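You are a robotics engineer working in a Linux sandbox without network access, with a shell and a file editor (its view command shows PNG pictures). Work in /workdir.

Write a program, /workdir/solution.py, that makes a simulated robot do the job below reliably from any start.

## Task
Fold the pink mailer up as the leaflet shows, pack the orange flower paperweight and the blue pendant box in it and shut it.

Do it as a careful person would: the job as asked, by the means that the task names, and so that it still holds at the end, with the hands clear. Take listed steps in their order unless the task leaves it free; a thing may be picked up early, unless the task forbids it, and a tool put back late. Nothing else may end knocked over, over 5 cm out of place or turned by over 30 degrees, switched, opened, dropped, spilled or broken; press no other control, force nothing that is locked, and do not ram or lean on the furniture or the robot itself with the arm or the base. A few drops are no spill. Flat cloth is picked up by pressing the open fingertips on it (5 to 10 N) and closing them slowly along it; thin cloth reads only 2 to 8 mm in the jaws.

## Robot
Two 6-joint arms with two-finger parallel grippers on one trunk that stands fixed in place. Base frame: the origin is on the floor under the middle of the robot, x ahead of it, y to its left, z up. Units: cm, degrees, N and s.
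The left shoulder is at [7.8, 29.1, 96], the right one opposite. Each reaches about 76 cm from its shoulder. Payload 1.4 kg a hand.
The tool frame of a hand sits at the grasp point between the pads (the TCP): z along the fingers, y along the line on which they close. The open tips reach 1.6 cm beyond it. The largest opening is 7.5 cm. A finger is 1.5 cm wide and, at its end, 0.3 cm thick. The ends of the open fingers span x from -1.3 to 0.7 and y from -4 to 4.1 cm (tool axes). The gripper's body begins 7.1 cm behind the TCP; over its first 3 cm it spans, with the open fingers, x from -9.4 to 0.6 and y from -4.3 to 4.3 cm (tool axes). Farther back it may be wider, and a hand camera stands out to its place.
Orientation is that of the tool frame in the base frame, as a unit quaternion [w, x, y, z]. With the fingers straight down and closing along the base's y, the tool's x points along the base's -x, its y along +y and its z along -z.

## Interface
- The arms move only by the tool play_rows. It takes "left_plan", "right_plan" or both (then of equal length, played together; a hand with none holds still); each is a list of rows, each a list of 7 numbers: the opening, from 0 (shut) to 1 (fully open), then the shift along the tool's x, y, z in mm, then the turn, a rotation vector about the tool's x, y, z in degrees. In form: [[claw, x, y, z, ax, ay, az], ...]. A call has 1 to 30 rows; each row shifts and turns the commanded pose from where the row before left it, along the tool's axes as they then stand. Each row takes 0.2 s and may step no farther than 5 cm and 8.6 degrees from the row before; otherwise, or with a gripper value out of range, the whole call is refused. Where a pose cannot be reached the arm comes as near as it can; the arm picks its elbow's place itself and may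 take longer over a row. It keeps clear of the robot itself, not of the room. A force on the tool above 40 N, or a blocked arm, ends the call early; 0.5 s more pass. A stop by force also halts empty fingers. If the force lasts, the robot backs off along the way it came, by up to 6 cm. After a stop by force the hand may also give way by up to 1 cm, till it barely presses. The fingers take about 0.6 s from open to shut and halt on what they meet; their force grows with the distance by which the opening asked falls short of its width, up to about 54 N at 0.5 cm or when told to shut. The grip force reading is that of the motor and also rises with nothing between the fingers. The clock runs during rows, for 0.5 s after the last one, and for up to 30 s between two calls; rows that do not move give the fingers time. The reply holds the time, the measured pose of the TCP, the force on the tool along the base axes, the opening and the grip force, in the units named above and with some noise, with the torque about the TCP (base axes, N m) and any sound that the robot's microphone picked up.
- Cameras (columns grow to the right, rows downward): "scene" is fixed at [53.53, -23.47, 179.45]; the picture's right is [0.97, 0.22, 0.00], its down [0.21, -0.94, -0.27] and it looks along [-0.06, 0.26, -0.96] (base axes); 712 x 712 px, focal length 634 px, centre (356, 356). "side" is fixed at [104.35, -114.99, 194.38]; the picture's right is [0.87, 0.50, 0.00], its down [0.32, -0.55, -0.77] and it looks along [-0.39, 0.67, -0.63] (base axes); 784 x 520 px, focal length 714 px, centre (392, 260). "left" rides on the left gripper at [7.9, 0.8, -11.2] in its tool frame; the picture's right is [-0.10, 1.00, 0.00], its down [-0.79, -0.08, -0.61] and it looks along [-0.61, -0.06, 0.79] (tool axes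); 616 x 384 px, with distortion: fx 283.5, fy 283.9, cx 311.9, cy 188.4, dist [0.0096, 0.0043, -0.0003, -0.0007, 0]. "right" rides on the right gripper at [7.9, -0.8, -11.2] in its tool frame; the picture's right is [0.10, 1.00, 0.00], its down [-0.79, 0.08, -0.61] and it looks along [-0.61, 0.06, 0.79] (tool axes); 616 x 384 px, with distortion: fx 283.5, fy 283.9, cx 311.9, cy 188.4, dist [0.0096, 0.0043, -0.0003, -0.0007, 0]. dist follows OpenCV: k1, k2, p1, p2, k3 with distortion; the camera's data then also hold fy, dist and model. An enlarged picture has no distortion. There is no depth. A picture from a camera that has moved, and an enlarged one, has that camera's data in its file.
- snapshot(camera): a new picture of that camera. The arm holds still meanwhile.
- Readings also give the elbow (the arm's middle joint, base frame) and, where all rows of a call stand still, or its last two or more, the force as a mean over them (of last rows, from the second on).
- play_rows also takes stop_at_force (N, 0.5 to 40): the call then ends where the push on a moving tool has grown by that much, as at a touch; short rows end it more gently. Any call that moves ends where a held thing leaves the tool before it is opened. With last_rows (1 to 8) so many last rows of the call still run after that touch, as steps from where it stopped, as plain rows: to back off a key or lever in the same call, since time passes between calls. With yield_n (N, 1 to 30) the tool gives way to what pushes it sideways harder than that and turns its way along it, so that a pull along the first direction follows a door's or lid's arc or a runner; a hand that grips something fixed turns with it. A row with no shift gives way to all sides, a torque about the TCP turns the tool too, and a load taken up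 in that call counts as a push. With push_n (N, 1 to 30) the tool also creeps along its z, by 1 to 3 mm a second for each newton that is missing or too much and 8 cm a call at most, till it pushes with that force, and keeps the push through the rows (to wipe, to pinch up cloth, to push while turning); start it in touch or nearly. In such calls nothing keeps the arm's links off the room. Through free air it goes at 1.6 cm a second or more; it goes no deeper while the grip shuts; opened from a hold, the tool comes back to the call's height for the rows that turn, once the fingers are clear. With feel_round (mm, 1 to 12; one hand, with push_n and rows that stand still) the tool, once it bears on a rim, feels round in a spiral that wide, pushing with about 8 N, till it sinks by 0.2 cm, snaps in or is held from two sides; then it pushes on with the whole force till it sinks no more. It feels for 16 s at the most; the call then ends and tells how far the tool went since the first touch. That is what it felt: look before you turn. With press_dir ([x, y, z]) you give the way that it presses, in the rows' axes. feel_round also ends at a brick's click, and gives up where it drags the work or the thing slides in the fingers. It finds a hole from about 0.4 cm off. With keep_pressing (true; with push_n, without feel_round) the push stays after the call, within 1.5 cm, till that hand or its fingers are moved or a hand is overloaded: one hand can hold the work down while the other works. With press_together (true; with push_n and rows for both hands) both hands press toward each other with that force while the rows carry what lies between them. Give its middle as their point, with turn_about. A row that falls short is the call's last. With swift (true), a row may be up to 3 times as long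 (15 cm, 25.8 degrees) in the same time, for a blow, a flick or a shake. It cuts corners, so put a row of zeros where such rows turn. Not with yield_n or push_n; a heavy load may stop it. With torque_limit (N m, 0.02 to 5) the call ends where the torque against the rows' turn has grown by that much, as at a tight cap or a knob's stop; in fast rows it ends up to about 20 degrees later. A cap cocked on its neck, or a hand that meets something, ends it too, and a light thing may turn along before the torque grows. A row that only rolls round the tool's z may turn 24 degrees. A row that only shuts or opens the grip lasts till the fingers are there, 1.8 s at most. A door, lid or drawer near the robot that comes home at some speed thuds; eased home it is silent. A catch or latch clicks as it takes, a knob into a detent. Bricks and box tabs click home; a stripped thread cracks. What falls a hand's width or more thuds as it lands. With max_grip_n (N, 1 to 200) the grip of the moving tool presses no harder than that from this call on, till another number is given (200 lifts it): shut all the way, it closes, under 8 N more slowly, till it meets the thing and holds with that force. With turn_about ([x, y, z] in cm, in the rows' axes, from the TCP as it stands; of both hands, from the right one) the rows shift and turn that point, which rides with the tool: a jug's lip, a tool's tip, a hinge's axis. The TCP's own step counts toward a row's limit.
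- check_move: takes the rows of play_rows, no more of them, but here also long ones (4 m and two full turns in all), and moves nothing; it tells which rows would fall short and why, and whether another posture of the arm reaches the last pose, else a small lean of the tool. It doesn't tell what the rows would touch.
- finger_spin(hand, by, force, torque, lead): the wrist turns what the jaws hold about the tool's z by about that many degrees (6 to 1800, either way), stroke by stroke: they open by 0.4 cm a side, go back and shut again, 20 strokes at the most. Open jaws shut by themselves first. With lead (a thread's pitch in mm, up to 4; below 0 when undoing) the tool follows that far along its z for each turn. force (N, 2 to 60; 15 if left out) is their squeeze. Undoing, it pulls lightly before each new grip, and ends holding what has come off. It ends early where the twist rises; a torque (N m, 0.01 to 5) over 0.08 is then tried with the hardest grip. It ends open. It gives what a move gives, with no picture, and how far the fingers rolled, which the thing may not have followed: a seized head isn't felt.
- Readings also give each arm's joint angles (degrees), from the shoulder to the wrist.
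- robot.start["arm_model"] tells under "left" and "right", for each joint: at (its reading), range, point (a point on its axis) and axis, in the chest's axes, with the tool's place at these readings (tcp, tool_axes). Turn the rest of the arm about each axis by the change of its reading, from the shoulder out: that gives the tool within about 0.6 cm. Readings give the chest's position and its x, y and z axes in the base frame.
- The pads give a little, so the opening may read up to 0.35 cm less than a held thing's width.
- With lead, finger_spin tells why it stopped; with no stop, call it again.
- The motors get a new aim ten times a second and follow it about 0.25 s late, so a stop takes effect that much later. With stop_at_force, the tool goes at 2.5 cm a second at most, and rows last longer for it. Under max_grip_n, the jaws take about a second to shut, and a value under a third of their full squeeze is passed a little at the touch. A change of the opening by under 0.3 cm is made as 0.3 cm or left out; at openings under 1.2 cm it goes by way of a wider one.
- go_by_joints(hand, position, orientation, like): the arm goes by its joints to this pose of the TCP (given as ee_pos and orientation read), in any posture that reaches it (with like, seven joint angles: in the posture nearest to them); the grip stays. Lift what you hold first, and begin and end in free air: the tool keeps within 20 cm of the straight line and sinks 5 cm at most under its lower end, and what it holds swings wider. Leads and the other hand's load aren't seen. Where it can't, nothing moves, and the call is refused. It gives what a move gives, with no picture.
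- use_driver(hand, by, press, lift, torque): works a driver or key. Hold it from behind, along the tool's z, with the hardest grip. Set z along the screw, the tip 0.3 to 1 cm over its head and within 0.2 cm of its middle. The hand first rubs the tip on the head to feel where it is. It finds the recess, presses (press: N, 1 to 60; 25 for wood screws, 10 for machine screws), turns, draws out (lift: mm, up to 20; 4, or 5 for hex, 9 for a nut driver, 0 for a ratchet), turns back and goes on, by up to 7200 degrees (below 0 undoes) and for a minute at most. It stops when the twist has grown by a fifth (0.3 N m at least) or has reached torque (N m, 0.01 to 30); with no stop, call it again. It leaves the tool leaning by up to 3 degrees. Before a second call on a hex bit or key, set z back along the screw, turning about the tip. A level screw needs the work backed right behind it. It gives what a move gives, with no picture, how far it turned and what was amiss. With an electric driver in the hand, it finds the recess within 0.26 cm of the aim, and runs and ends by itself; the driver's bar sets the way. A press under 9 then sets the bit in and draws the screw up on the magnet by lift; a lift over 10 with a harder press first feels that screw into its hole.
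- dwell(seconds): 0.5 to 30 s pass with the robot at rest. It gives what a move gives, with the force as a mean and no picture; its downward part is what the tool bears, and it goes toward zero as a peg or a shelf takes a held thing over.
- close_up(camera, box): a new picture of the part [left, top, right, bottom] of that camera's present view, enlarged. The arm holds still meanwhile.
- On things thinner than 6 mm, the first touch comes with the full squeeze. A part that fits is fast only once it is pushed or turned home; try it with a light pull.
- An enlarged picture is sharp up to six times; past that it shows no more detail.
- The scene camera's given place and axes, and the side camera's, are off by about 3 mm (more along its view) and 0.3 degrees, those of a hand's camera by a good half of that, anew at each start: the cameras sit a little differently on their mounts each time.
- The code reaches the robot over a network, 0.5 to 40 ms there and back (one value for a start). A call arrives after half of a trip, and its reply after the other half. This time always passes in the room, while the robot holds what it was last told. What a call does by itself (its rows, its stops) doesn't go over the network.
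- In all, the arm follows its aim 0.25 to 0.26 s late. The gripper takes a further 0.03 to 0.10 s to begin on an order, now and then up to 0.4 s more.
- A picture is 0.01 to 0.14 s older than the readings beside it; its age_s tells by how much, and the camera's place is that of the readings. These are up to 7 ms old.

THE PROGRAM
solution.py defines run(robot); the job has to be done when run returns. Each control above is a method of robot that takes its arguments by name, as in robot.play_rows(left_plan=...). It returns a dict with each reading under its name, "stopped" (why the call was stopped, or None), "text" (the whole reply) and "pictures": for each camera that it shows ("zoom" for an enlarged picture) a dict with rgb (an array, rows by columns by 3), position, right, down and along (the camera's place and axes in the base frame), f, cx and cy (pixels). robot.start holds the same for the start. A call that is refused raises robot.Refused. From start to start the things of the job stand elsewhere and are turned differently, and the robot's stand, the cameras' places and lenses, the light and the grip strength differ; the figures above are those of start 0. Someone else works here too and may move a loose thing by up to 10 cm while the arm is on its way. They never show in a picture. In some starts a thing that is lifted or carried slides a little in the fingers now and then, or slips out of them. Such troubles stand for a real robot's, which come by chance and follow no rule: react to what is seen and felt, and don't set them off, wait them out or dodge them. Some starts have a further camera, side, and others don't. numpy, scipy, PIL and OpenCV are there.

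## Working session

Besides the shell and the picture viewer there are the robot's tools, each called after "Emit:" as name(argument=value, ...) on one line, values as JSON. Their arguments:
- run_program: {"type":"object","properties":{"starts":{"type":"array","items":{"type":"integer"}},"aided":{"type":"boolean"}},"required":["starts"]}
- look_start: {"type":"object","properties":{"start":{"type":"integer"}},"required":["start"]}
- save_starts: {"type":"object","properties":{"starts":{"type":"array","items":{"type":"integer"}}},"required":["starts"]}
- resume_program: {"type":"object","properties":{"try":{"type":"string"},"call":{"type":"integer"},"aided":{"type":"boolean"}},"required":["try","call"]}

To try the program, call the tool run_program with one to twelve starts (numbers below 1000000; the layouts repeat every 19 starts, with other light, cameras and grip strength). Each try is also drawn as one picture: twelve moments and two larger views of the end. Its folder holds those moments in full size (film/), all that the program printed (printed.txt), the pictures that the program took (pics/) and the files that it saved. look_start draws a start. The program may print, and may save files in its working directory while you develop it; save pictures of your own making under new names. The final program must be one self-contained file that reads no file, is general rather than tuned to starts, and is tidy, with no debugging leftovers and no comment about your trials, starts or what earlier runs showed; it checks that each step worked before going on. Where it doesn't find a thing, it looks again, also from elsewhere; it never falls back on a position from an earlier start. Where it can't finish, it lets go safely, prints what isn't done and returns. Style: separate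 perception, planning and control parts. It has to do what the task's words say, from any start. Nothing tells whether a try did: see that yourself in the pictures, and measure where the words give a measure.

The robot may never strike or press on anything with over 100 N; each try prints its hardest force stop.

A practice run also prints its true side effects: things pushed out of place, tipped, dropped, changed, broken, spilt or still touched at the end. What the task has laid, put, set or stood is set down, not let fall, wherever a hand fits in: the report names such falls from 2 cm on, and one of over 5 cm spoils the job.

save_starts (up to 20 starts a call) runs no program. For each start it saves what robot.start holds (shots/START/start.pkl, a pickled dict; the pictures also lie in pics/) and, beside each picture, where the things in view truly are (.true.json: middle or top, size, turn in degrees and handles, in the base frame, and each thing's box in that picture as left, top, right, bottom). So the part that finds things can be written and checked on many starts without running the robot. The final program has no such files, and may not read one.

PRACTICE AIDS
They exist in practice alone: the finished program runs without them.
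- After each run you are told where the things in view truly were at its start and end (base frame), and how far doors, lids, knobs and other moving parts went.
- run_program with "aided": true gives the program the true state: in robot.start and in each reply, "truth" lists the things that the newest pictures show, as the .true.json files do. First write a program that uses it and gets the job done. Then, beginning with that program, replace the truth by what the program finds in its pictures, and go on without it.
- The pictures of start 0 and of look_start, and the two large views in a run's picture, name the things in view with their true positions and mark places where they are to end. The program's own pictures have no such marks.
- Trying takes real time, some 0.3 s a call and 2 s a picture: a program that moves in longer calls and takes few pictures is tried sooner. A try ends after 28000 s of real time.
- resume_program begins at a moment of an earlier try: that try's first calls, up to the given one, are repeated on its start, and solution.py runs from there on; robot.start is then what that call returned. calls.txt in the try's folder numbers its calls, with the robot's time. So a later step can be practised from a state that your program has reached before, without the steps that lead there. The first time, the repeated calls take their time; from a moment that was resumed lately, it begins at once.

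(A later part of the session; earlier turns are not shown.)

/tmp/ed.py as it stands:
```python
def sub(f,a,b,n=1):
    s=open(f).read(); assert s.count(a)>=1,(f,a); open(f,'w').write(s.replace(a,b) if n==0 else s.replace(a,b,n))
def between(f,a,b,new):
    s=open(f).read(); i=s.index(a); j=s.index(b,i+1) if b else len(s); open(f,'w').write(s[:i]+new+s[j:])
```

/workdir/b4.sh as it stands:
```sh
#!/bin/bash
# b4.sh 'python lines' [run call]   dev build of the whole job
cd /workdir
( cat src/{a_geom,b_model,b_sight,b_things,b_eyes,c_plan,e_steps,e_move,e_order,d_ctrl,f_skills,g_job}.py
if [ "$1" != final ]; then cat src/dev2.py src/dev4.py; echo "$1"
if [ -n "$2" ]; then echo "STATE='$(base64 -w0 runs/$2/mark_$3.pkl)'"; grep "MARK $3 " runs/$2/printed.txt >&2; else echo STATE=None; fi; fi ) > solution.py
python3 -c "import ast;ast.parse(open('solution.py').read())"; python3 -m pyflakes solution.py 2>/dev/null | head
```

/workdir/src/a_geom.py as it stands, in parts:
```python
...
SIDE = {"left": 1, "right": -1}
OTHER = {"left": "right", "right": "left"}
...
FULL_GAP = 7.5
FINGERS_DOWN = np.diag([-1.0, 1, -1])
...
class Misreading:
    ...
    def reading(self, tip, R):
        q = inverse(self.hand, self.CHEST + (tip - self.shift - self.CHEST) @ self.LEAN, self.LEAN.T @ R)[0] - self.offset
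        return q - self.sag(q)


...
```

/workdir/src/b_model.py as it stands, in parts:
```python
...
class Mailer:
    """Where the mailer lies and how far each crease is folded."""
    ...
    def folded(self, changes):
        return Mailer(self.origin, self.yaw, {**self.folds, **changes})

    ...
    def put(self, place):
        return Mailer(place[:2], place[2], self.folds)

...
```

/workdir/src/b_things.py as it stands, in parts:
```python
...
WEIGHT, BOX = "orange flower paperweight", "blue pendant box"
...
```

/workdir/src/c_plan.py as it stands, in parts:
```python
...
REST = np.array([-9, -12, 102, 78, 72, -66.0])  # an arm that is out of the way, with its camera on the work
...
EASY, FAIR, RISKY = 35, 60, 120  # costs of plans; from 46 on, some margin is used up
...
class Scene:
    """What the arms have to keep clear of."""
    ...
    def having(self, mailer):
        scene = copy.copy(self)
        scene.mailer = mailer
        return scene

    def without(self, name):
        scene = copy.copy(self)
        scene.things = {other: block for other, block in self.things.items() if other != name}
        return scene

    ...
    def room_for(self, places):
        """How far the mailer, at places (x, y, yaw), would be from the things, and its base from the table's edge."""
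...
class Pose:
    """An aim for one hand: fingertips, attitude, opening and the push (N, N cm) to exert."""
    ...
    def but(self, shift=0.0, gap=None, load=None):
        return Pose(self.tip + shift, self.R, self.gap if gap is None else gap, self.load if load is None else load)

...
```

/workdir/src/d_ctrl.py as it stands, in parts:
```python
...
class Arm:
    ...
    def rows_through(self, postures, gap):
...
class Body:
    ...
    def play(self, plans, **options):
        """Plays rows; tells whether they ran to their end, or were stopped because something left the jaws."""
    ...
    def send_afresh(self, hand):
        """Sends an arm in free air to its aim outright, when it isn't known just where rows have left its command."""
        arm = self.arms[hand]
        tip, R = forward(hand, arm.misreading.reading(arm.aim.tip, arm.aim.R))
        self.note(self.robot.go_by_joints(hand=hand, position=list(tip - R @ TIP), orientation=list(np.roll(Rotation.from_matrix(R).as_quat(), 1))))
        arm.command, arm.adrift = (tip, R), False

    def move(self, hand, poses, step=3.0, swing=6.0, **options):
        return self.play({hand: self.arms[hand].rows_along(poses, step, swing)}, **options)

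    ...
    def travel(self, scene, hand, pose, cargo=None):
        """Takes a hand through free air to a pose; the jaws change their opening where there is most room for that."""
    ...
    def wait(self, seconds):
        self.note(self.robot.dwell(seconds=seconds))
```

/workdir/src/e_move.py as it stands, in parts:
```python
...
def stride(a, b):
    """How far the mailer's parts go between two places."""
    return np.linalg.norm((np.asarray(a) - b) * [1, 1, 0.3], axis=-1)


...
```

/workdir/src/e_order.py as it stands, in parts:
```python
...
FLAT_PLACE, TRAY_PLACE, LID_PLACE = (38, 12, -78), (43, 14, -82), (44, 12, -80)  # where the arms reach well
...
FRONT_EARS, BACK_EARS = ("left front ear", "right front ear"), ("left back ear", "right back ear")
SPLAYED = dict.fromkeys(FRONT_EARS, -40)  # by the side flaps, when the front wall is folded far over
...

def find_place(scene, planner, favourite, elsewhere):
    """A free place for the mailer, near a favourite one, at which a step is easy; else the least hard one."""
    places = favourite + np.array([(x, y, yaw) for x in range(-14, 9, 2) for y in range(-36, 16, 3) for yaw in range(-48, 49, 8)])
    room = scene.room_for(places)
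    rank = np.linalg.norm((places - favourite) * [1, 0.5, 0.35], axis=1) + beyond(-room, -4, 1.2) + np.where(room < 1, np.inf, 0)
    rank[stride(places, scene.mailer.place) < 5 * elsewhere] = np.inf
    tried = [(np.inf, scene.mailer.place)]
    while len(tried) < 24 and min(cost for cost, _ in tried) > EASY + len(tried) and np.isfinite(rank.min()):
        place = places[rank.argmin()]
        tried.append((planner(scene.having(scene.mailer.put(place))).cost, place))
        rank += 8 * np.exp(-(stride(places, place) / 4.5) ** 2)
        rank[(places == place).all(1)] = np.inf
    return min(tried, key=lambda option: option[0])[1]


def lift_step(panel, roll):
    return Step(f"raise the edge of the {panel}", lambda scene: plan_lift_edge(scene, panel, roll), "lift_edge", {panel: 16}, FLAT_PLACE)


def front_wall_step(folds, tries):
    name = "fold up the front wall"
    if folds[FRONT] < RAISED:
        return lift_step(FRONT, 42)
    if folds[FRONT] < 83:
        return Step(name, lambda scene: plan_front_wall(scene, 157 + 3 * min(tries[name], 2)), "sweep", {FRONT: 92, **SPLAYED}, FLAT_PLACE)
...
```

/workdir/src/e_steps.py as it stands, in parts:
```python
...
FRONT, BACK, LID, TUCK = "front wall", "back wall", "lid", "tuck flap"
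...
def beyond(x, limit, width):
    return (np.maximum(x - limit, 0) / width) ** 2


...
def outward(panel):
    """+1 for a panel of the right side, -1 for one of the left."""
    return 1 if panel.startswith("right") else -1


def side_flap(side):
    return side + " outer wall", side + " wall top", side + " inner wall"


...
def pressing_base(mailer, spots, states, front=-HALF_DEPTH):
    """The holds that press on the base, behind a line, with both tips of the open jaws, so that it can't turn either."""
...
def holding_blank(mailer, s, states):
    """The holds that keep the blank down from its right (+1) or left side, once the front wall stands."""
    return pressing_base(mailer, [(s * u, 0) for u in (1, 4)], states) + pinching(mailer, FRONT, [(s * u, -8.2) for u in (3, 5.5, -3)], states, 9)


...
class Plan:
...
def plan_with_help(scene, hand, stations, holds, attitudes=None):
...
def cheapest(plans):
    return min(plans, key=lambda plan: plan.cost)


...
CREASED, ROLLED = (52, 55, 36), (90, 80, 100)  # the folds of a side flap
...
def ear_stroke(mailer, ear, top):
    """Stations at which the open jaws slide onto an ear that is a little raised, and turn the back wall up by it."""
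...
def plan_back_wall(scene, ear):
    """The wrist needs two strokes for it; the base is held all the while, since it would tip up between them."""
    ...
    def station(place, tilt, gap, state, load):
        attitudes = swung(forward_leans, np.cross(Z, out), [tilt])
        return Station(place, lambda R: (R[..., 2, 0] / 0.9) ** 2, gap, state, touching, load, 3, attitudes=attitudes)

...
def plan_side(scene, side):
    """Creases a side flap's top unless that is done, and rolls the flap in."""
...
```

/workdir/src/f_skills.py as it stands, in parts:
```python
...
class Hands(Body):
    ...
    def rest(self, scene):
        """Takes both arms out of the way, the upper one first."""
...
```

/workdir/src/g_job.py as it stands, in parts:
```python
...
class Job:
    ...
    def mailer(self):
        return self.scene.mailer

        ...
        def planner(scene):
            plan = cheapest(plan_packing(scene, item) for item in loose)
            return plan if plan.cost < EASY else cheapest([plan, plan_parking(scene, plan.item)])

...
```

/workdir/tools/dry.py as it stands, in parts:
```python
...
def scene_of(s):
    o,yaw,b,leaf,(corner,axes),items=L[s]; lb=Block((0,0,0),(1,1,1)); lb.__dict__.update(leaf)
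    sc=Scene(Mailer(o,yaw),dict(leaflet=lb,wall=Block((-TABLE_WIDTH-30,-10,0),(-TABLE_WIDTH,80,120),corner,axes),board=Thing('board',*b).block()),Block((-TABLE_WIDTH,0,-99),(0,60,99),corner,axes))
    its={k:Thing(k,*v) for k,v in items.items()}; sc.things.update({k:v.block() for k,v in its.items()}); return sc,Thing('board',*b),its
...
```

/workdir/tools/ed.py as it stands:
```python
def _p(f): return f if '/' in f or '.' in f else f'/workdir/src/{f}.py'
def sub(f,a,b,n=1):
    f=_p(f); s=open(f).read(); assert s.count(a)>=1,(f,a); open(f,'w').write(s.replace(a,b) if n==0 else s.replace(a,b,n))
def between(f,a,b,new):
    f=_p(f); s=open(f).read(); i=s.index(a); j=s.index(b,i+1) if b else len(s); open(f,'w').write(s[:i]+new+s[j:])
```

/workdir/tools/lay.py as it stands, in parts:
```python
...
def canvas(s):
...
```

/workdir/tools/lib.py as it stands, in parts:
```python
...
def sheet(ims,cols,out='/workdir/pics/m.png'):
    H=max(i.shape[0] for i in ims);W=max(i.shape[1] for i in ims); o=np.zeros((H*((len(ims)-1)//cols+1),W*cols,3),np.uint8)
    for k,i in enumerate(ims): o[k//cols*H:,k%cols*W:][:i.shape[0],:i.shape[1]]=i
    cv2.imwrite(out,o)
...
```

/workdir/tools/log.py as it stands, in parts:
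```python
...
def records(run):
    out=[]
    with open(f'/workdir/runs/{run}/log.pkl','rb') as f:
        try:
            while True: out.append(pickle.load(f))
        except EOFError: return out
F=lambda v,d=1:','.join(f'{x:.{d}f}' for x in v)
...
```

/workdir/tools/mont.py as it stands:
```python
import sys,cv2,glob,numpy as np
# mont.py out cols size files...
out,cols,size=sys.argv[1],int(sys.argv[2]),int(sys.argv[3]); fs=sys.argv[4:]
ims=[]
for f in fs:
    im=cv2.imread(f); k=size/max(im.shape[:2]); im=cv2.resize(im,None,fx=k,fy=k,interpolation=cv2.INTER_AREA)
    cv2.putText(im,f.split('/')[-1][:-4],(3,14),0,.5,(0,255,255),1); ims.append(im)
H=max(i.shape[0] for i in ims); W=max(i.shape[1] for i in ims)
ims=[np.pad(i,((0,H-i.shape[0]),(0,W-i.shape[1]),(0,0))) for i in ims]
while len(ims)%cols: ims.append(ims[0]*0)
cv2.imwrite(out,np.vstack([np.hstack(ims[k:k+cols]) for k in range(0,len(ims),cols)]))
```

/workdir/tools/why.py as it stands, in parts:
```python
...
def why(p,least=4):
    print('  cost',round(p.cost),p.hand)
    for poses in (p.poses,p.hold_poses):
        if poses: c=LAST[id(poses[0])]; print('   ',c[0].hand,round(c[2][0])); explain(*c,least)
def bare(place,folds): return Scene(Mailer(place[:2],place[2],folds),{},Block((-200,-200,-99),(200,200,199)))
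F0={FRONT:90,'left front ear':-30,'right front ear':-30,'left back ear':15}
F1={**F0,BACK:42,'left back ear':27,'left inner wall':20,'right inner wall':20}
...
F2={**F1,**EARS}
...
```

```bash
cd /workdir && cat > /tmp/scr/smap.py <<'EOF'
import os; os.environ['OMP_NUM_THREADS']=os.environ['OPENBLAS_NUM_THREADS']='1'
import sys; sys.path.insert(0,'/workdir/tools')
from why import *
def one(P):
    out=[plan_side(bare(P,F2),s).cost for s in('right','left')]
    out+=[plan_side(bare(P,{**F2,BACK:90,**dict(zip(side_flap(OTHER[s]),ROLLED))}),s).cost for s in('right','left')]
    return out
if __name__=='__main__':
    import multiprocessing as mp
    xs,ys,yaws=(32,35,38,41),(6,13,20,27),(-120,-105,-90,-75,-60,-45)
    G=list(product(xs,ys,yaws)); t=time.time()
    with mp.Pool(2) as p: r=np.array(p.map(one,G)).reshape(len(xs),len(ys),len(yaws),4)
    print(time.time()-t)
    print('yaws',yaws,' R first | L first | R second | L second')
    for i,x in enumerate(xs):
        for j,y in enumerate(ys): print(x,'%3d'%y,' | '.join(' '.join('%3d'%c if c<200 else '  .' for c in r[i,j,:,k]) for k in range(4)))
EOF
timeout 570 python3 /tmp/scr/smap.py
```

```text
34.033451795578
yaws (-120, -105, -90, -75, -60, -45)  R first | L first | R second | L second
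32   6   .   .   .   .   .   . |   .   .   .   .   .   . |   .   .   .   . 199   . |   .   .   .   .   .   .
32  13   .   .   .   .   .   . |   .   .   .   .   .   . |   .   .   .   . 196   . |   .   .   .   .   .   .
32  20   .   .   .   .   .   . |   .   .   .   .   .   . |   .   .   .   . 195   . |   .   .   .   .   .   .
32  27   .   .   .   .   .   . |   .   .   .   .   .   . |   .   .   .   . 184   . |   .   .   .   .   .   .
35   6   .   . 177 178 190 173 |   . 180 182   .   .   . |   .   . 188 197   .   . | 193 161   .   .   .   .
35  13   .   . 185 160 196   . |   .   .   .   .   .   . |   .   .   . 171   .   . |   . 171   .   .   .   .
35  20   .   .   .   .   .   . |   .   .   .   .   .   . |   .   .   . 143 179   . |   .   .   .   .   .   .
35  27   .   .   .   .   .   . |   .   .   .   .   .   . |   .   .   . 146 165   . |   .   .   .   .   .   .
38   6   .   .  40 167   .   . | 157  89  38 131   .   . |   . 172  33 124 159   . | 167 124  34  29   .   .
38  13   . 165 160 138 174   . |  97  99  31  44   .   . |   . 178  29 121 112   . | 170 182  34  29   .   .
38  20   .  46   . 148 141   . |   . 103   . 131   .   . |   . 124  94  22 116   . |   . 180   . 118   .   .
38  27   .   .   . 155 180   . |   .   .   .   .   .   . |   .   .   .  23  90   . |   .   .   .   .   .   .
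41   6   .  44  29  31 106   . | 109  31  30 106   .   . |   .  31  19  24   .   . | 167  34  17  18   .   .
41  13   .  36  22  24  34   . |  97  32  28  30  54   . |   .  32  20  22  32   . |   .  41  21  16 143   .
41  20   .  42  22  15  22   . |   .   .  98 175   .   . |   .  89  25  16  28   . |   .   .  30  16  99   .
41  27   .   .   .  27  31   . |   .   .   .   .   .   . |   .   .   .  21  24   . |   .   .   .  91 183   .
```

```bash
cd /workdir && cat > /tmp/scr/smap.py <<'EOF'
import os; os.environ['OMP_NUM_THREADS']=os.environ['OPENBLAS_NUM_THREADS']='1'
import sys; sys.path.insert(0,'/workdir/tools')
from why import *
sc=scene_of(15)[0]; sc=sc.having(sc.mailer.folded(F2)); nb=sc.without('board').without(BOX).without(WEIGHT)
def one(P):
    r=nb.room_for([P])[0]
    if r<.7: return
    c=[plan_side(nb.having(nb.mailer.put(P)),s).cost for s in('right','left')]
    if min(c)<110: return P,round(r,1),round(sc.without('leaflet').room_for([P])[0],1),np.round(c),np.round([plan_side(sc.having(nb.mailer.put(P)),s).cost for s in('right','left')])
if __name__=='__main__':
    import multiprocessing as mp
    G=list(product((36,38,40,42),(4,7,10,13,16,19,22),(-120,-110,-100,-90,-80,-70,-60,-50)))
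    with mp.Pool(2) as p:
        for r in p.map(one,G):
            if r: print(*r)
    import lay
    ims=[]
    for P in ((38,13,-100),(40,7,-95),(38,20,-50)):
        im=lay.canvas(15); lay.put(im,sc.mailer.put(P)); ims.append(cv2.resize(im,None,fx=1.5,fy=1.5))
    sheet(ims,3)
EOF
timeout 570 python3 /tmp/scr/smap.py
```

```text
(36, 13, -90) 5.3 -0.5 [172. 103.] [265. 103.]
(38, 4, -100) 5.4 -0.7 [50. 40.] [52. 44.]
(38, 4, -90) 5.7 -0.5 [40. 37.] [ 44. 152.]
(38, 4, -80) 6.3 -0.5 [ 44. 132.] [430. 156.]
(38, 4, -50) 7.0 -0.5 [103. 848.] [571. 848.]
(38, 7, -100) 5.7 -0.5 [52. 46.] [440.  46.]
(38, 7, -90) 6.1 -0.5 [41. 37.] [440.  40.]
(38, 7, -80) 6.3 -0.5 [115.  44.] [475.  44.]
(38, 7, -50) 6.4 -0.5 [101. 844.] [484. 844.]
(38, 10, -100) 4.5 -0.5 [ 47. 420.] [449. 420.]
(38, 10, -90) 4.9 -0.5 [42. 36.] [459.  36.]
(38, 10, -80) 5.1 -0.6 [127.  39.] [473.  39.]
(38, 13, -100) 3.3 -0.5 [ 44. 500.] [444. 500.]
(38, 13, -90) 3.8 -0.9 [161.  33.] [459.  33.]
(38, 16, -100) 2.1 0.1 [ 40. 680.] [ 97. 680.]
(38, 16, -90) 2.6 -0.6 [138.  32.] [224.  32.]
(38, 16, -80) 2.8 -0.1 [149.  45.] [440.  45.]
(38, 19, -100) 0.9 1.2 [ 89. 731.] [ 91. 731.]
(38, 19, -90) 1.4 0.1 [178.  87.] [191.  87.]
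(40, 4, -100) 5.4 -0.5 [43. 41.] [229. 151.]
(40, 4, -90) 5.8 -0.5 [30. 33.] [471. 145.]
(40, 4, -80) 6.0 -0.5 [32. 37.] [536. 147.]
(40, 4, -70) 6.2 -0.8 [ 38. 118.] [562. 181.]
(40, 4, -60) 6.7 -0.7 [100. 438.] [570. 438.]
(40, 7, -100) 4.1 -0.5 [ 38. 139.] [446. 142.]
(40, 7, -90) 4.6 -0.5 [32. 36.] [461.  38.]
(40, 7, -80) 4.8 -0.5 [32. 33.] [482.  37.]
(40, 7, -70) 5.1 -0.5 [ 33. 115.] [507. 115.]
(40, 10, -100) 2.9 -0.5 [ 38. 499.] [457. 499.]
(40, 10, -90) 3.4 -0.7 [32. 32.] [472.  32.]
(40, 10, -80) 3.6 -0.7 [30. 26.] [484.  26.]
(40, 10, -70) 3.9 -0.6 [ 31. 110.] [481. 110.]
(40, 10, -60) 4.2 -0.5 [ 46. 186.] [477. 252.]
(40, 13, -100) 1.7 -0.5 [ 37. 595.] [419. 595.]
(40, 13, -90) 2.2 -0.9 [28. 29.] [464.  29.]
(40, 13, -80) 2.4 -0.9 [25. 31.] [491.  31.]
(40, 13, -70) 2.7 -0.9 [27. 38.] [487.  38.]
(40, 13, -60) 3.0 -0.5 [101.  58.] [420.  58.]
(40, 16, -90) 1.0 -0.5 [24. 99.] [126.  99.]
(40, 16, -80) 1.2 -0.3 [24. 30.] [448.  30.]
(40, 16, -70) 1.5 -0.9 [25. 37.] [124.  37.]
(40, 16, -60) 1.8 -0.5 [32. 55.] [103.  55.]
(42, 4, -100) 3.7 -0.5 [ 38. 437.] [491. 437.]
(42, 4, -90) 4.2 -0.8 [24. 34.] [534. 143.]
(42, 4, -80) 4.7 -0.9 [28. 32.] [553. 129.]
(42, 4, -70) 4.7 -0.9 [30. 42.] [560. 101.]
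(42, 7, -100) 2.5 -0.5 [ 35. 497.] [450. 497.]
(42, 7, -90) 3.0 -0.5 [25. 29.] [482.  32.]
(42, 7, -80) 3.2 -0.5 [28. 31.] [517.  31.]
(42, 7, -70) 3.5 -0.5 [ 30. 102.] [512.  49.]
(42, 10, -100) 1.4 -0.5 [ 34. 593.] [460. 593.]
(42, 10, -90) 1.9 -0.6 [23. 32.] [482.  32.]
(42, 10, -80) 2.0 -0.5 [24. 29.] [479.  29.]
(42, 10, -70) 2.3 -0.5 [28. 34.] [478.  34.]
(42, 10, -60) 2.7 -0.5 [ 36. 173.] [464. 192.]
(42, 13, -80) 0.9 -0.7 [22. 25.] [479.  25.]
(42, 13, -70) 1.2 -0.9 [23. 31.] [124.  31.]
(42, 13, -60) 1.5 -0.5 [ 30. 100.] [115. 100.]
```

View /workdir/pics/m.png

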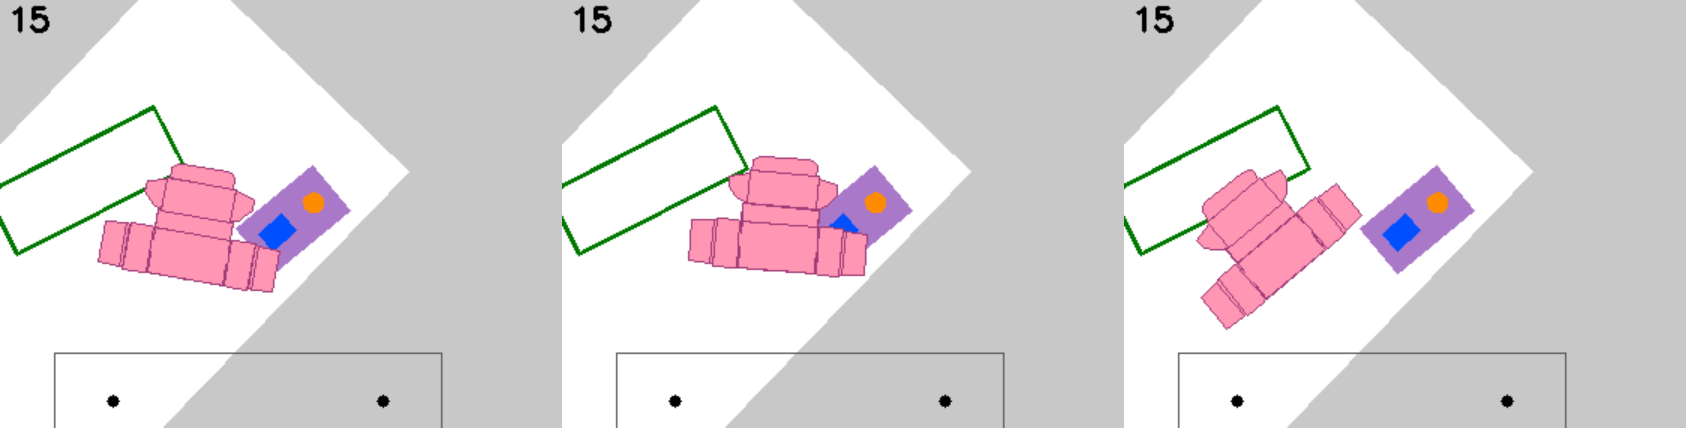

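```bash
cd /workdir && ./py <<'EOF'
from ed import *
between('e_order','def find_place','def lift_step','''def find_place(scene, planner, favourite, elsewhere):
    """A free place for the mailer, near a favourite one, at which a step is easy; else the least hard one."""
    places = favourite + np.array([(x, y, yaw) for x in range(-14, 9, 2) for y in range(-36, 16, 3) for yaw in range(-48, 49, 8)])
    room = scene.room_for(places)
    rank = np.linalg.norm((places - favourite) * [1, 0.5, 0.35], axis=1) + beyond(-room, -4, 1.2) + np.where(room < 0.6, np.inf, 0)
    rank[stride(places, scene.mailer.place) < 5 * elsewhere] = np.inf
    best, least, chance = scene.mailer.place, np.inf, np.random.default_rng(0)
    for count in range(50):
        if least < EASY + min(count, 10):
            break
        if count < 22 and np.isfinite(rank.min()):
            place = places[rank.argmin()]
            rank += 8 * np.exp(-(stride(places, place) / 4.5) ** 2)
            rank[(places == place).all(1)] = np.inf
        else:
            nearby = best + chance.normal(0, [1.5, 2, 7], (40, 3))
            place = nearby[np.minimum(scene.room_for(nearby), 0.4).argmax()]
        cost = planner(scene.having(scene.mailer.put(place))).cost
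        if cost < least:
            best, least = place, cost
    return best


''')
EOF
./b4.sh final; ./py <<'EOF'
from why import *
sc=scene_of(15)[0]
def K(scene,ear,spots,top=88):
    states = [scene.mailer] + [scene.mailer.folded({BACK: 21, ear: 26})]
    strokes = [ear_stroke(state, ear, top) for state, top in zip(states, (52, top))]
    stations = sum(strokes, []); st=[station.mailer for station in stations[::3]] + [stations[-1].mailer]; s=outward(ear)
    return plan_with_help(scene, ear.split()[0], stations, pressing_base(scene.mailer, [(-s*u,v) for u,v in spots], st))
for P in ((27,16,-90),(26,18,-102),(29,20,-110),(26,16,-70)):
    s=sc.having(Mailer(P[:2],P[2],{FRONT:90,**SPLAYED,'left back ear':16}))
    print(P,[round(K(s,'left back ear',[sp]).cost) for sp in((1,0),(4,0),(6,0),(1,2),(4,2),(6,2),(4,-2),(6,-2),(11.5,0))])
why(K(s.having(s.mailer.put((27,16,-90))),'left back ear',[(4,0)]),8)
why(K(s.having(s.mailer.put((29,20,-110))),'left back ear',[(11.5,0)]),8)
EOF
```

```text
(27, 16, -90) [466, 466, 466, 466, 466, 466, 466, 466, 466]
(26, 18, -102) [121, 116, 116, 196, 300, 170, 183, 176, 118]
(29, 20, -110) [423, 423, 423, 423, 423, 423, 423, 423, 423]
(26, 16, -70) [921, 921, 921, 921, 921, 921, 921, 921, 921]
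  cost 466 left
    left 166
    l13 like 0 trunk=-0.7 left lid wing:palm=-0.3
    l14 like 0 trunk=-1.9 senttrunk=-1.4
  cost 423 left
    left 123
    l8 like 0 leaflet:wrist=-0.0 table:cam=0.6
```

```bash
cd /workdir && ./py <<'EOF'
from why import *
sc=scene_of(15)[0]
def K(scene,ear,spots,top=88):
    states = [scene.mailer] + [scene.mailer.folded({BACK: 21, ear: 26})]
    strokes = [ear_stroke(state, ear, top) for state, top in zip(states, (52, top))]
    stations = sum(strokes, []); st=[station.mailer for station in stations[::3]] + [stations[-1].mailer]; s=outward(ear)
    return plan_with_help(scene, ear.split()[0], stations, pressing_base(scene.mailer, [(-s*u,v) for u,v in spots], st))
s=sc.having(Mailer((26,18),-102,{FRONT:90,**SPLAYED,'left back ear':16}))
why(K(s,'left back ear',[(4,0)]),5)
for ear in BACK_EARS:
    s=sc.having(Mailer((26,18),-102,{FRONT:90,**SPLAYED,ear:16}))
    P=find_place(s,lambda sc:plan_back_wall(sc,ear),FLAT_PLACE,False); p=plan_back_wall(s.having(s.mailer.put(P)),ear); print(P,s.room_for([P])); why(p,8)
s=sc.having(Mailer((26,18),-102,F2))
for side in SIDE:
    P=find_place(s,lambda sc:plan_side(sc,side),TRAY_PLACE,False); p=plan_side(s.having(s.mailer.put(P)),side); print(P,s.room_for([P])); why(p,8)
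EOF
```

```text
  cost 116 left
    left 35
    l1 like 0 leaflet:wrist=0.0
    l6 like 0 table:cam=0.3 left inner wall:cam=1.2
    l14 like 0 table:cam=0.5 left lid wing:palm=0.7
    right 82
    r6 like 0 lid:palm=-0.4 tuck flap:wrist=0.2
    r7 like 0 lid:palm=-0.4 tuck flap:wrist=0.2
[ 26.36  18.14 -97.79] [1.92]
  cost 114 left
    left 31
    right 82
    r6 like 0 tuck flap:wrist=-0.4 lid:palm=-0.4
    r7 like 0 tuck flap:wrist=-0.4 lid:palm=-0.4
[ 25.74  18.97 -80.67] [0.53]
  cost 111 right
    right 11
    left 100
    l6 like 0 left lid wing:wrist=-0.7 senttrunk=-0.5
    l7 like 0 left lid wing:wrist=-0.7 senttrunk=-0.5
[ 39.37  17.05 -77.68] [0.6]
  cost 34 left
    left 16
    right 18
[  38.37   18.42 -100.99] [0.67]
  cost 38 right
    right 17
    left 22
    l8 like 0 senttrunk=0.1 arms=0.3
```

```bash
cd /workdir && ./py <<'EOF'
from ed import *
between('e_steps','def plan_back_wall','def plan_ear','''def plan_back_wall(scene, ear, top=88):
    """The wrist needs two strokes for it; the base is held all the while, since it would tip up between them."""
    states = [scene.mailer] + [scene.mailer.folded({BACK: 21, ear: 26})] * int(scene.mailer.folds[BACK] < 14)
    strokes = [ear_stroke(state, ear, angle) for state, angle in zip(states, (52, top)[-len(states):])]
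    stations = sum(strokes, [])
    holds = holding_blank(scene.mailer, -outward(ear), [station.mailer for station in stations[::3] + stations[-1:]])
    plan = plan_with_help(scene, ear.split()[0], stations, holds)
    plan.strokes = list(zip(states, (plan.poses[:len(strokes[0])], plan.poses[len(strokes[0]):])))
    plan.cost += 3 * (88 - top)
    return cheapest([plan, plan_back_wall(scene, ear, top - 8)]) if plan.cost > FAIR and plan.hold and top == 88 else plan


''')
from log import *
for run in('086_start9','086_start7','086_start3','086_start2'):
    R=records(run); print(run)
    for a,b,c in zip(R,R[1:],R[2:]):
        if 'travel' in a['chain'] and 'rest' not in a['chain'] and 'travel' not in b['chain'] and len(b['chain'])==(2 if 'take_hold' in b['chain'] else 1) and b['chain'][0] in('sweep','turn_flap','turn_by_ear','fold_side','squeeze_flap','shift'):
            h=[h for h in('left','right') if h+'_plan' in b['kw']][0]
            lag=lambda r:np.linalg.norm(r['arms'][h]['aim']-r['arms'][h]['tip'])
            print(f"{b['n']}{b['chain'][-1][:7]}:{lag(a):.1f}>{lag(b):.1f}"+(f" g{c['arms'][h]['gap']:.2f}" if 'pinch' in c['chain'] else ''),end=' | ')
    print()
EOF
```

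```text
086_start9
98take_ho:0.4>0.2 | 101sweep:0.9>0.6 | 147shift:0.8>0.5 g0.27 | 159take_ho:1.0>0.8 | 162turn_by:1.1>0.3 g0.24 | 170turn_by:1.1>0.1 g0.24 | 202shift:0.5>0.4 g0.27 | 230take_ho:1.2>0.7 g0.28 | 234sweep:1.5>0.1 | 260shift:0.9>0.5 g0.28 | 272take_ho:1.3>0.7 g0.27 | 276sweep:0.9>0.2 | 304take_ho:1.0>0.7 | 307sweep:1.2>0.5 | 330shift:0.7>0.5 g0.27 | 342take_ho:0.6>0.5 | 345sweep:0.9>0.9 | 370shift:0.7>0.4 g0.27 | 382take_ho:0.4>0.2 g0.22 | 446take_ho:1.1>0.4 g0.91 | 583take_ho:1.4>0.3 g0.91 | 587turn_fl:0.5>0.3 g0.22 | 603take_ho:1.2>0.7 g0.28 | 622shift:0.8>0.6 g0.27 | 633shift:0.7>0.4 g0.28 | 644take_ho:1.1>3.0 g0.00 | 648turn_fl:0.6>0.9 g0.00 | 663take_ho:1.5>0.4 g0.28 | 667turn_fl:1.1>0.5 g0.22 | 683take_ho:0.6>0.3 g0.28 | 704shift:1.1>0.5 g0.28 | 715take_ho:1.6>0.5 g0.00 | 719turn_fl:0.9>0.4 g0.00 | 737take_ho:2.0>0.3 g0.91 | 741turn_fl:1.1>0.4 g0.22 | 757shift:0.9>0.5 g0.28 | 
086_start7
150take_ho:1.5>0.6 | 153sweep:1.0>0.5 | 199shift:1.4>1.5 g0.24 | 211take_ho:0.8>0.6 | 214turn_by:1.6>1.5 g0.26 | 222turn_by:1.1>1.1 g0.24 | 270take_ho:0.5>0.4 g0.29 | 274sweep:1.3>1.1 | 301take_ho:2.6>1.6 g0.26 | 305sweep:1.0>0.3 | 331take_ho:1.0>0.6 | 334sweep:2.0>1.2 | 357shift:1.7>1.5 g0.24 | 369take_ho:1.8>0.9 | 372sweep:0.8>0.5 | 396shift:1.8>1.6 g0.24 | 408take_ho:1.4>1.1 g0.24 | 470shift:1.9>1.7 g0.26 | 482take_ho:1.5>0.4 g0.93 | 590take_ho:1.5>0.4 g0.89 | 594turn_fl:1.9>1.6 g0.23 | 610take_ho:0.6>0.5 g0.29 | 629take_ho:1.9>1.7 g0.92 | 633turn_fl:0.4>0.5 g0.23 | 649take_ho:2.5>1.9 g0.24 | 668take_ho:2.0>1.8 g0.26 | 672turn_fl:0.4>0.5 g0.23 | 
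086_start3
146take_ho:0.9>0.4 | 149sweep:1.0>0.7 | 193shift:0.8>0.7 g0.27 | 205take_ho:1.1>0.5 | 208turn_by:0.7>0.9 g0.23 | 216turn_by:0.5>0.1 g0.23 | 264shift:0.7>0.5 g0.27 | 308take_ho:0.8>0.4 g0.27 | 312sweep:1.9>0.4 | 335take_ho:0.9>0.3 g0.27 | 339sweep:0.6>0.3 | 363take_ho:1.7>0.9 g0.27 | 367sweep:0.9>0.1 | 393take_ho:0.7>0.4 | 396sweep:0.5>0.3 | 418shift:1.0>0.5 g0.27 | 430take_ho:0.8>0.4 | 433sweep:0.7>0.4 | 459shift:0.8>0.8 g0.27 | 471take_ho:0.7>0.3 g0.23 | 533shift:0.7>0.6 g0.27 | 545take_ho:1.5>0.3 g0.91 | 
086_start2
103take_ho:1.7>0.5 | 106sweep:1.3>0.9 | 130take_ho:1.6>0.5 | 133sweep:1.1>0.1 | 173shift:0.4>0.5 g0.26 | 185shift:1.1>0.9 g0.26 | 205shift:1.0>0.9 g0.26 | 217shift:1.3>1.1 g0.26 | 232shift:1.0>0.8 g0.26 | 247shift:0.8>0.9 g0.26 | 258shift:1.5>0.9 g0.26 | 
```

```bash
cd /workdir && ./py <<'EOF'
from lib import *
from log import *
for run in('086_start7','086_start9'):
    R=records(run); print(run)
    for h in SIDE:
        out=[]
        for a,b in zip(R,R[1:]):
            if 'rest' in a['chain'] and 'rest' not in b['chain']:
                x=a['arms'][h]; out.append(f"{a['n']}:"+F(x['q']-REST,1))
        print(h,' | '.join(out[::3]))
    print([ (r['n'],r['text']) for r in R if r['text']][:12])
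EOF
```

```text
086_start7
left 27:0.3,-0.5,0.1,-3.0,1.1,-0.7 | 79:0.4,-0.8,0.8,-1.2,1.2,2.9 | 113:0.3,-1.1,0.3,-0.8,0.5,2.7 | 176:1.6,0.4,0.3,-0.7,2.4,4.2 | 231:1.1,0.2,0.4,-1.2,2.5,4.4 | 294:1.9,0.6,0.6,-1.2,2.1,4.6 | 362:2.1,0.3,0.3,-1.1,2.3,4.6 | 463:1.7,0.5,0.4,-1.0,2.1,4.3 | 557:1.4,0.3,0.3,-1.1,2.1,4.0 | 604:1.5,0.5,0.7,-1.0,2.2,4.1 | 662:1.6,0.2,0.7,-1.2,2.9,4.4
right 27:0.6,-0.5,0.5,-0.1,0.3,0.1 | 79:0.5,-1.1,1.1,-1.1,0.8,-1.0 | 113:0.2,-1.0,0.7,-0.8,0.6,-1.1 | 176:0.7,-1.2,0.9,-1.0,1.2,-0.7 | 231:0.9,-1.1,0.5,-0.7,1.1,-0.5 | 294:0.5,-1.1,0.6,-0.7,1.0,-0.9 | 362:-0.0,-0.9,0.7,-0.3,0.4,-1.4 | 463:0.6,-1.1,0.7,-0.8,0.8,-1.1 | 557:0.5,-0.8,0.2,-0.3,0.9,-1.1 | 604:0.0,-1.1,0.2,-0.5,0.6,-1.3 | 662:0.5,-1.0,0.6,-0.6,0.8,-1.0
[(124, ['stopped in row 1 (left hand): the force on the tool passed its limit at 40 N (the readings are from after the stop); the commanded pose is now the measured one']), (456, ['heard: click']), (528, ['heard: click']), (674, ['the left forearm leant on something, up to 8 N']), (676, ['the left forearm leant on something, up to 12 N']), (677, ['the left forearm leant on something, up to 13 N']), (691, ['stopped in row 11 (left hand): the held thing left the tool; the commanded pose is now the measured one'])]
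086_start9
left 27:0.9,-0.5,0.1,-1.6,1.5,0.4 | 79:-0.4,-1.6,0.5,-0.3,0.0,3.9 | 140:-0.7,-1.7,0.4,-1.0,0.7,5.3 | 195:-0.8,-1.0,1.0,-0.5,0.2,5.5 | 253:-1.4,-1.5,1.4,-2.0,-0.8,3.1 | 323:-1.0,-1.6,0.6,-0.7,-0.5,2.5 | 375:-1.0,-1.8,1.0,-1.2,-0.7,3.1 | 513:-0.9,-0.8,0.1,-1.5,-0.6,3.4 | 574:-0.6,-0.3,-0.2,-1.5,-0.3,3.6 | 627:-0.7,-0.8,-0.0,-0.9,-0.4,3.4 | 677:-0.8,-0.3,-1.1,-0.3,-0.2,3.3 | 729:-1.3,-1.1,0.3,-0.9,-0.4,2.7 | 774:-1.4,-1.3,0.4,-0.6,-0.7,2.8
right 27:0.3,-0.9,0.4,-0.3,0.2,-0.3 | 79:-1.2,-0.7,0.9,-1.9,-2.2,-0.7 | 140:-1.4,-1.2,1.1,-1.3,-2.1,-0.7 | 195:-1.0,-0.5,0.5,-1.2,-2.0,-0.5 | 253:-1.1,-0.9,0.9,-1.8,-2.0,-0.3 | 323:-1.0,-1.1,0.6,-1.4,-1.8,-0.4 | 375:-1.7,-0.9,0.4,-1.1,-2.1,-0.8 | 513:-1.4,-1.1,1.0,-1.9,-1.4,1.6 | 574:-1.7,-1.2,0.2,-0.9,-2.5,-1.3 | 627:-1.3,-0.3,0.7,-1.6,-1.9,-0.6 | 677:-1.3,-0.7,0.9,-1.8,-2.1,-0.8 | 729:-1.7,-0.9,0.2,-0.7,-2.1,-1.2 | 774:-2.0,-1.0,-0.3,-1.2,-2.1,-1.7
[(432, ['heard: click']), (490, ['heard: click'])]
```

```bash
cd /workdir && cat > /tmp/scr/exp.py <<'EOF'
def prepare(job):
    H=job.hands; job.scene=Scene(Mailer((40,0),-90),{}); H.rest(job.scene); hand='left'; a=H.arms[hand]
    def probe(name):
        e=[]
        for s in (1,-1,1,-1):
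            H.play({hand:a.rows_through([REST+6*s,REST],FULL_GAP)}); H.wait(1); e.append(a.read_joints-a.misreading.reading(a.aim.tip,a.aim.R))
        print(name,np.mean(e,0),'half diff',(e[2]-e[3])/2)
    probe('rows only')
    H.send_afresh(hand); print('after gbj',a.read_joints-a.misreading.reading(a.aim.tip,a.aim.R)); H.wait(1); print('dwell',a.read_joints-a.misreading.reading(a.aim.tip,a.aim.R))
    probe('go_by_joints')
    p=Pose((40,20,78),FINGERS_DOWN,0); H.travel(job.scene,hand,p)
    try: H.move(hand,[p.but(-6*Z,load=-50*Z)],step=1,stop_at_force=25)
    except Stuck as e: print(e)
    H.move(hand,[p]); H.rest(job.scene); probe('after stop')
    H.send_afresh(hand); probe('go_by_joints')
    raise Enough
QUIET=False
EOF
./b4.sh "$(cat /tmp/scr/exp.py)" && python3 tools/off2.py 9 2>&1 | tail -5
```

```text
dwell [-0. -0.  0.  0.  0. -0.]
go_by_joints [-0. -0.  0.  0. -0. -0.] half diff [-0.43 -1.12 -0.93 -0.74 -0.76 -0.67]
after stop [-0. -0.  0. -0. -0. -0.] half diff [-0.43 -1.12 -0.93 -0.74 -0.76 -0.67]
go_by_joints [-0. -0.  0.  0. -0. -0.] half diff [-0.43 -1.12 -0.93 -0.74 -0.76 -0.67]
cpu 0.6
```

Emit:
run_program(starts=[9])

```text
start 9: the program ran to its end; ended at 76 s after 42 calls; force stops 0; side effects: none; picture: runs/087_start9/film.png
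truly, at the start (base frame, cm): pink mailer middle [41.8, 21.4, 74.1], turned -86.0 degrees; orange flower paperweight middle [52.8, -17.4, 76.2], turned -56.0 degrees; pink mailer inside top [42.2, 21.4, 74.3], turned -86.0 degrees; blue pendant box middle [61.5, -11.5, 76.1], turned -51.0 degrees; pink mailer front wall middle [34.1, 20.8, 74.1], turned to 0.0 degrees (shut 90.0, open 0.0); pink mailer left front ear middle [33.4, 31.5, 74.1], turned to -0.0 degrees (shut 90.0, open 0.0); pink mailer right front ear middle [35.0, 10.1, 74.1], turned to -0.0 degrees (shut 90.0, open 0.0); pink mailer left outer wall middle [41.0, 32.8, 74.1], turned to -0.0 degrees (shut 90.0, open 0.0); pink mailer right outer wall middle [42.7, 9.9, 74.1], turned to -0.0 degrees (shut 90.0, open 0.0); pink mailer left wall top middle [40.8, 35.8, 74.1], turned to -0.0 degrees (shut 90.0, open 0.0); pink mailer back wall middle [49.6, 21.9, 74.1], turned to -0.0 degrees (shut 90.0, open 0.0); pink mailer left inner wall middle [40.6, 38.7, 74.1], turned to -0.0 degrees (shut 90.0, open 0.0); pink mailer right wall top middle [42.9, 6.9, 74.1], turned to -0.0 degrees (shut 90.0, open 0.0); pink mailer left back ear middle [48.7, 32.6, 74.1], turned to 0.0 degrees (shut 90.0, open 0.0); pink mailer right back ear middle [50.3, 11.2, 74.1], turned to 0.0 degrees (shut 90.0, open 0.0); pink mailer right inner wall middle [43.1, 4.0, 74.1], turned to -0.0 degrees (shut 90.0, open 0.0)
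truly, at the end (base frame, cm): pink mailer middle [41.8, 21.4, 74.1], turned -86.0 degrees; orange flower paperweight middle [52.8, -17.4, 76.2], turned -56.0 degrees; pink mailer inside top [42.2, 21.4, 74.3], turned -86.0 degrees; blue pendant box middle [61.5, -11.5, 76.1], turned -51.0 degrees; pink mailer left front ear middle [33.4, 31.5, 74.2], turned to 0.0 degrees (shut 90.0, open 0.0); pink mailer left outer wall middle [41.0, 32.8, 74.2], turned to 0.0 degrees (shut 90.0, open 0.0); pink mailer left wall top middle [40.8, 35.8, 74.2], turned to -0.0 degrees (shut 90.0, open 0.0); pink mailer left inner wall middle [40.6, 38.7, 74.2], turned to -0.0 degrees (shut 90.0, open 0.0); pink mailer front wall middle [34.1, 20.8, 74.2], turned to 0.0 degrees (shut 90.0, open 0.0); pink mailer left back ear middle [48.7, 32.6, 74.1], turned to 0.0 degrees (shut 90.0, open 0.0); pink mailer back wall middle [49.6, 21.9, 74.1], turned to -0.0 degrees (shut 90.0, open 0.0); pink mailer right front ear middle [35.0, 10.1, 74.2], turned to 0.0 degrees (shut 90.0, open 0.0); pink mailer right outer wall middle [42.7, 9.9, 74.2], turned to 0.0 degrees (shut 90.0, open 0.0); pink mailer left lid wing middle [56.6, 32.1, 74.1], turned to 0.0 degrees (shut 90.0, open 0.0); pink mailer right wall top middle [42.9, 6.9, 74.2], turned to 0.0 degrees (shut 90.0, open 0.0); pink mailer lid middle [57.3, 22.5, 74.1], turned to -0.0 degrees (shut 90.0, open 0.0)
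truly, parts that move: pink mailer front wall turns from 90 (shut) to 0 (open) degrees: 0 at the start, 0 to 0 on the way, 0 at the end; pink mailer left front ear turns from 90 (shut) to 0 (open) degrees: -0 at the start, -0 to -0 on the way, 0 at the end; pink mailer right front ear turns from 90 (shut) to 0 (open) degrees: -0 at the start, -0 to -0 on the way, 0 at the end; pink mailer left outer wall turns from 90 (shut) to 0 (open) degrees: -0 at the start, -0 to -0 on the way, 0 at the end; pink mailer right outer wall turns from 90 (shut) to 0 (open) degrees: -0 at the start, -0 to -0 on the way, 0 at the end; pink mailer left wall top turns from 90 (shut) to 0 (open) degrees: -0 at the start, -0 to -0 on the way, -0 at the end; pink mailer back wall turns from 90 (shut) to 0 (open) degrees: -0 at the start, -0 to -0 on the way, -0 at the end; pink mailer left inner wall turns from 90 (shut) to 0 (open) degrees: -0 at the start, -0 to -0 on the way, -0 at the end
rows only [ 0.24 -0.11  0.17  0.12  0.11  0.29] half diff [-0.17 -0.37 -0.81  0.42 -0.24 -0.24]
after gbj [ 0.02  0.24  0.96 -0.24  0.15  0.24]
dwell [ 0.07  0.12  1.01 -0.35  0.18  0.31]
go_by_joints [ 0.22  0.   -0.04  0.23  0.24  0.16] half diff [ 0.05 -0.88  0.25 -0.05  0.01  0.05]
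TEXT 22 ["stopped in row 8 (left hand): the force on the tool changed by as much as was asked; the commanded pose now lies on the row's line, as far along as the tool got"]
an arm was stopped by what it met
after stop [ 0.03 -0.33  1.03 -0.56  0.22 -0.02] half diff [ 0.02 -0.29 -0.33 -0.11 -0.   -0.11]
go_by_joints [ 0.16  0.01 -0.03  0.26  0.2   0.24] half diff [-0.1  -0.32 -0.54  0.22 -0.1  -0.15]
```

```bash
cd /workdir; ls runs/086_start3/pics | tail -24 | grep png; python3 tools/mont.py pics/m.png 4 460 $(ls runs/086_start3/pics/*.png | tail -8); cat tools/relook.py | head -30
```

```text
651_zoom.png
653_right.png
666_zoom.png
667_zoom.png
668_zoom.png
669_scene.png
670_zoom.png
672_left.png
675_right.png
679_scene.png
682_scene.png
685_scene.png
"""replays the pictures of a look"""
import os; os.environ['OMP_NUM_THREADS']=os.environ['OPENBLAS_NUM_THREADS']='1'
import sys; sys.path.insert(0,'/workdir/tools')
from lib import *
def pictures(run):
    L=[l.split() for l in open(f'/workdir/runs/{run}/calls.txt')]; calls=[int(l[0]) for l in L if l[3] in('snapshot','close_up')]
    files=[f for f in sorted(glob.glob(f'/workdir/runs/{run}/pics/*.png'),key=lambda f:int(f.split('/')[-1].split('_')[0])) if '/000_' not in f]
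    return dict(zip(calls[::-1],files[::-1]))
class Replay:
    def __init__(s,files): s.files=list(files)
    def snapshot(s,camera): return {'pictures':{camera:pic(s.files.pop(0))}}
    def close_up(s,camera,box): return {'pictures':{'zoom':pic(s.files.pop(0))}}
def view(job,camera,file):
    job.eyes.robot=Replay([file]); job.eyes.window=lambda *a:None; return job.eyes.view(camera)
def truth(run,call): return marked(run,call)
def look_views(run,call):
    job=load(run,call); P=pictures(run); c=call-('scene' in P[call].split('/')[-1])
    return job,[view(job,cam,P[k]) for cam,k in zip(('scene','left','right'),range(c-2,c+1))],[P[k] for k in range(c-2,c+1)]
```

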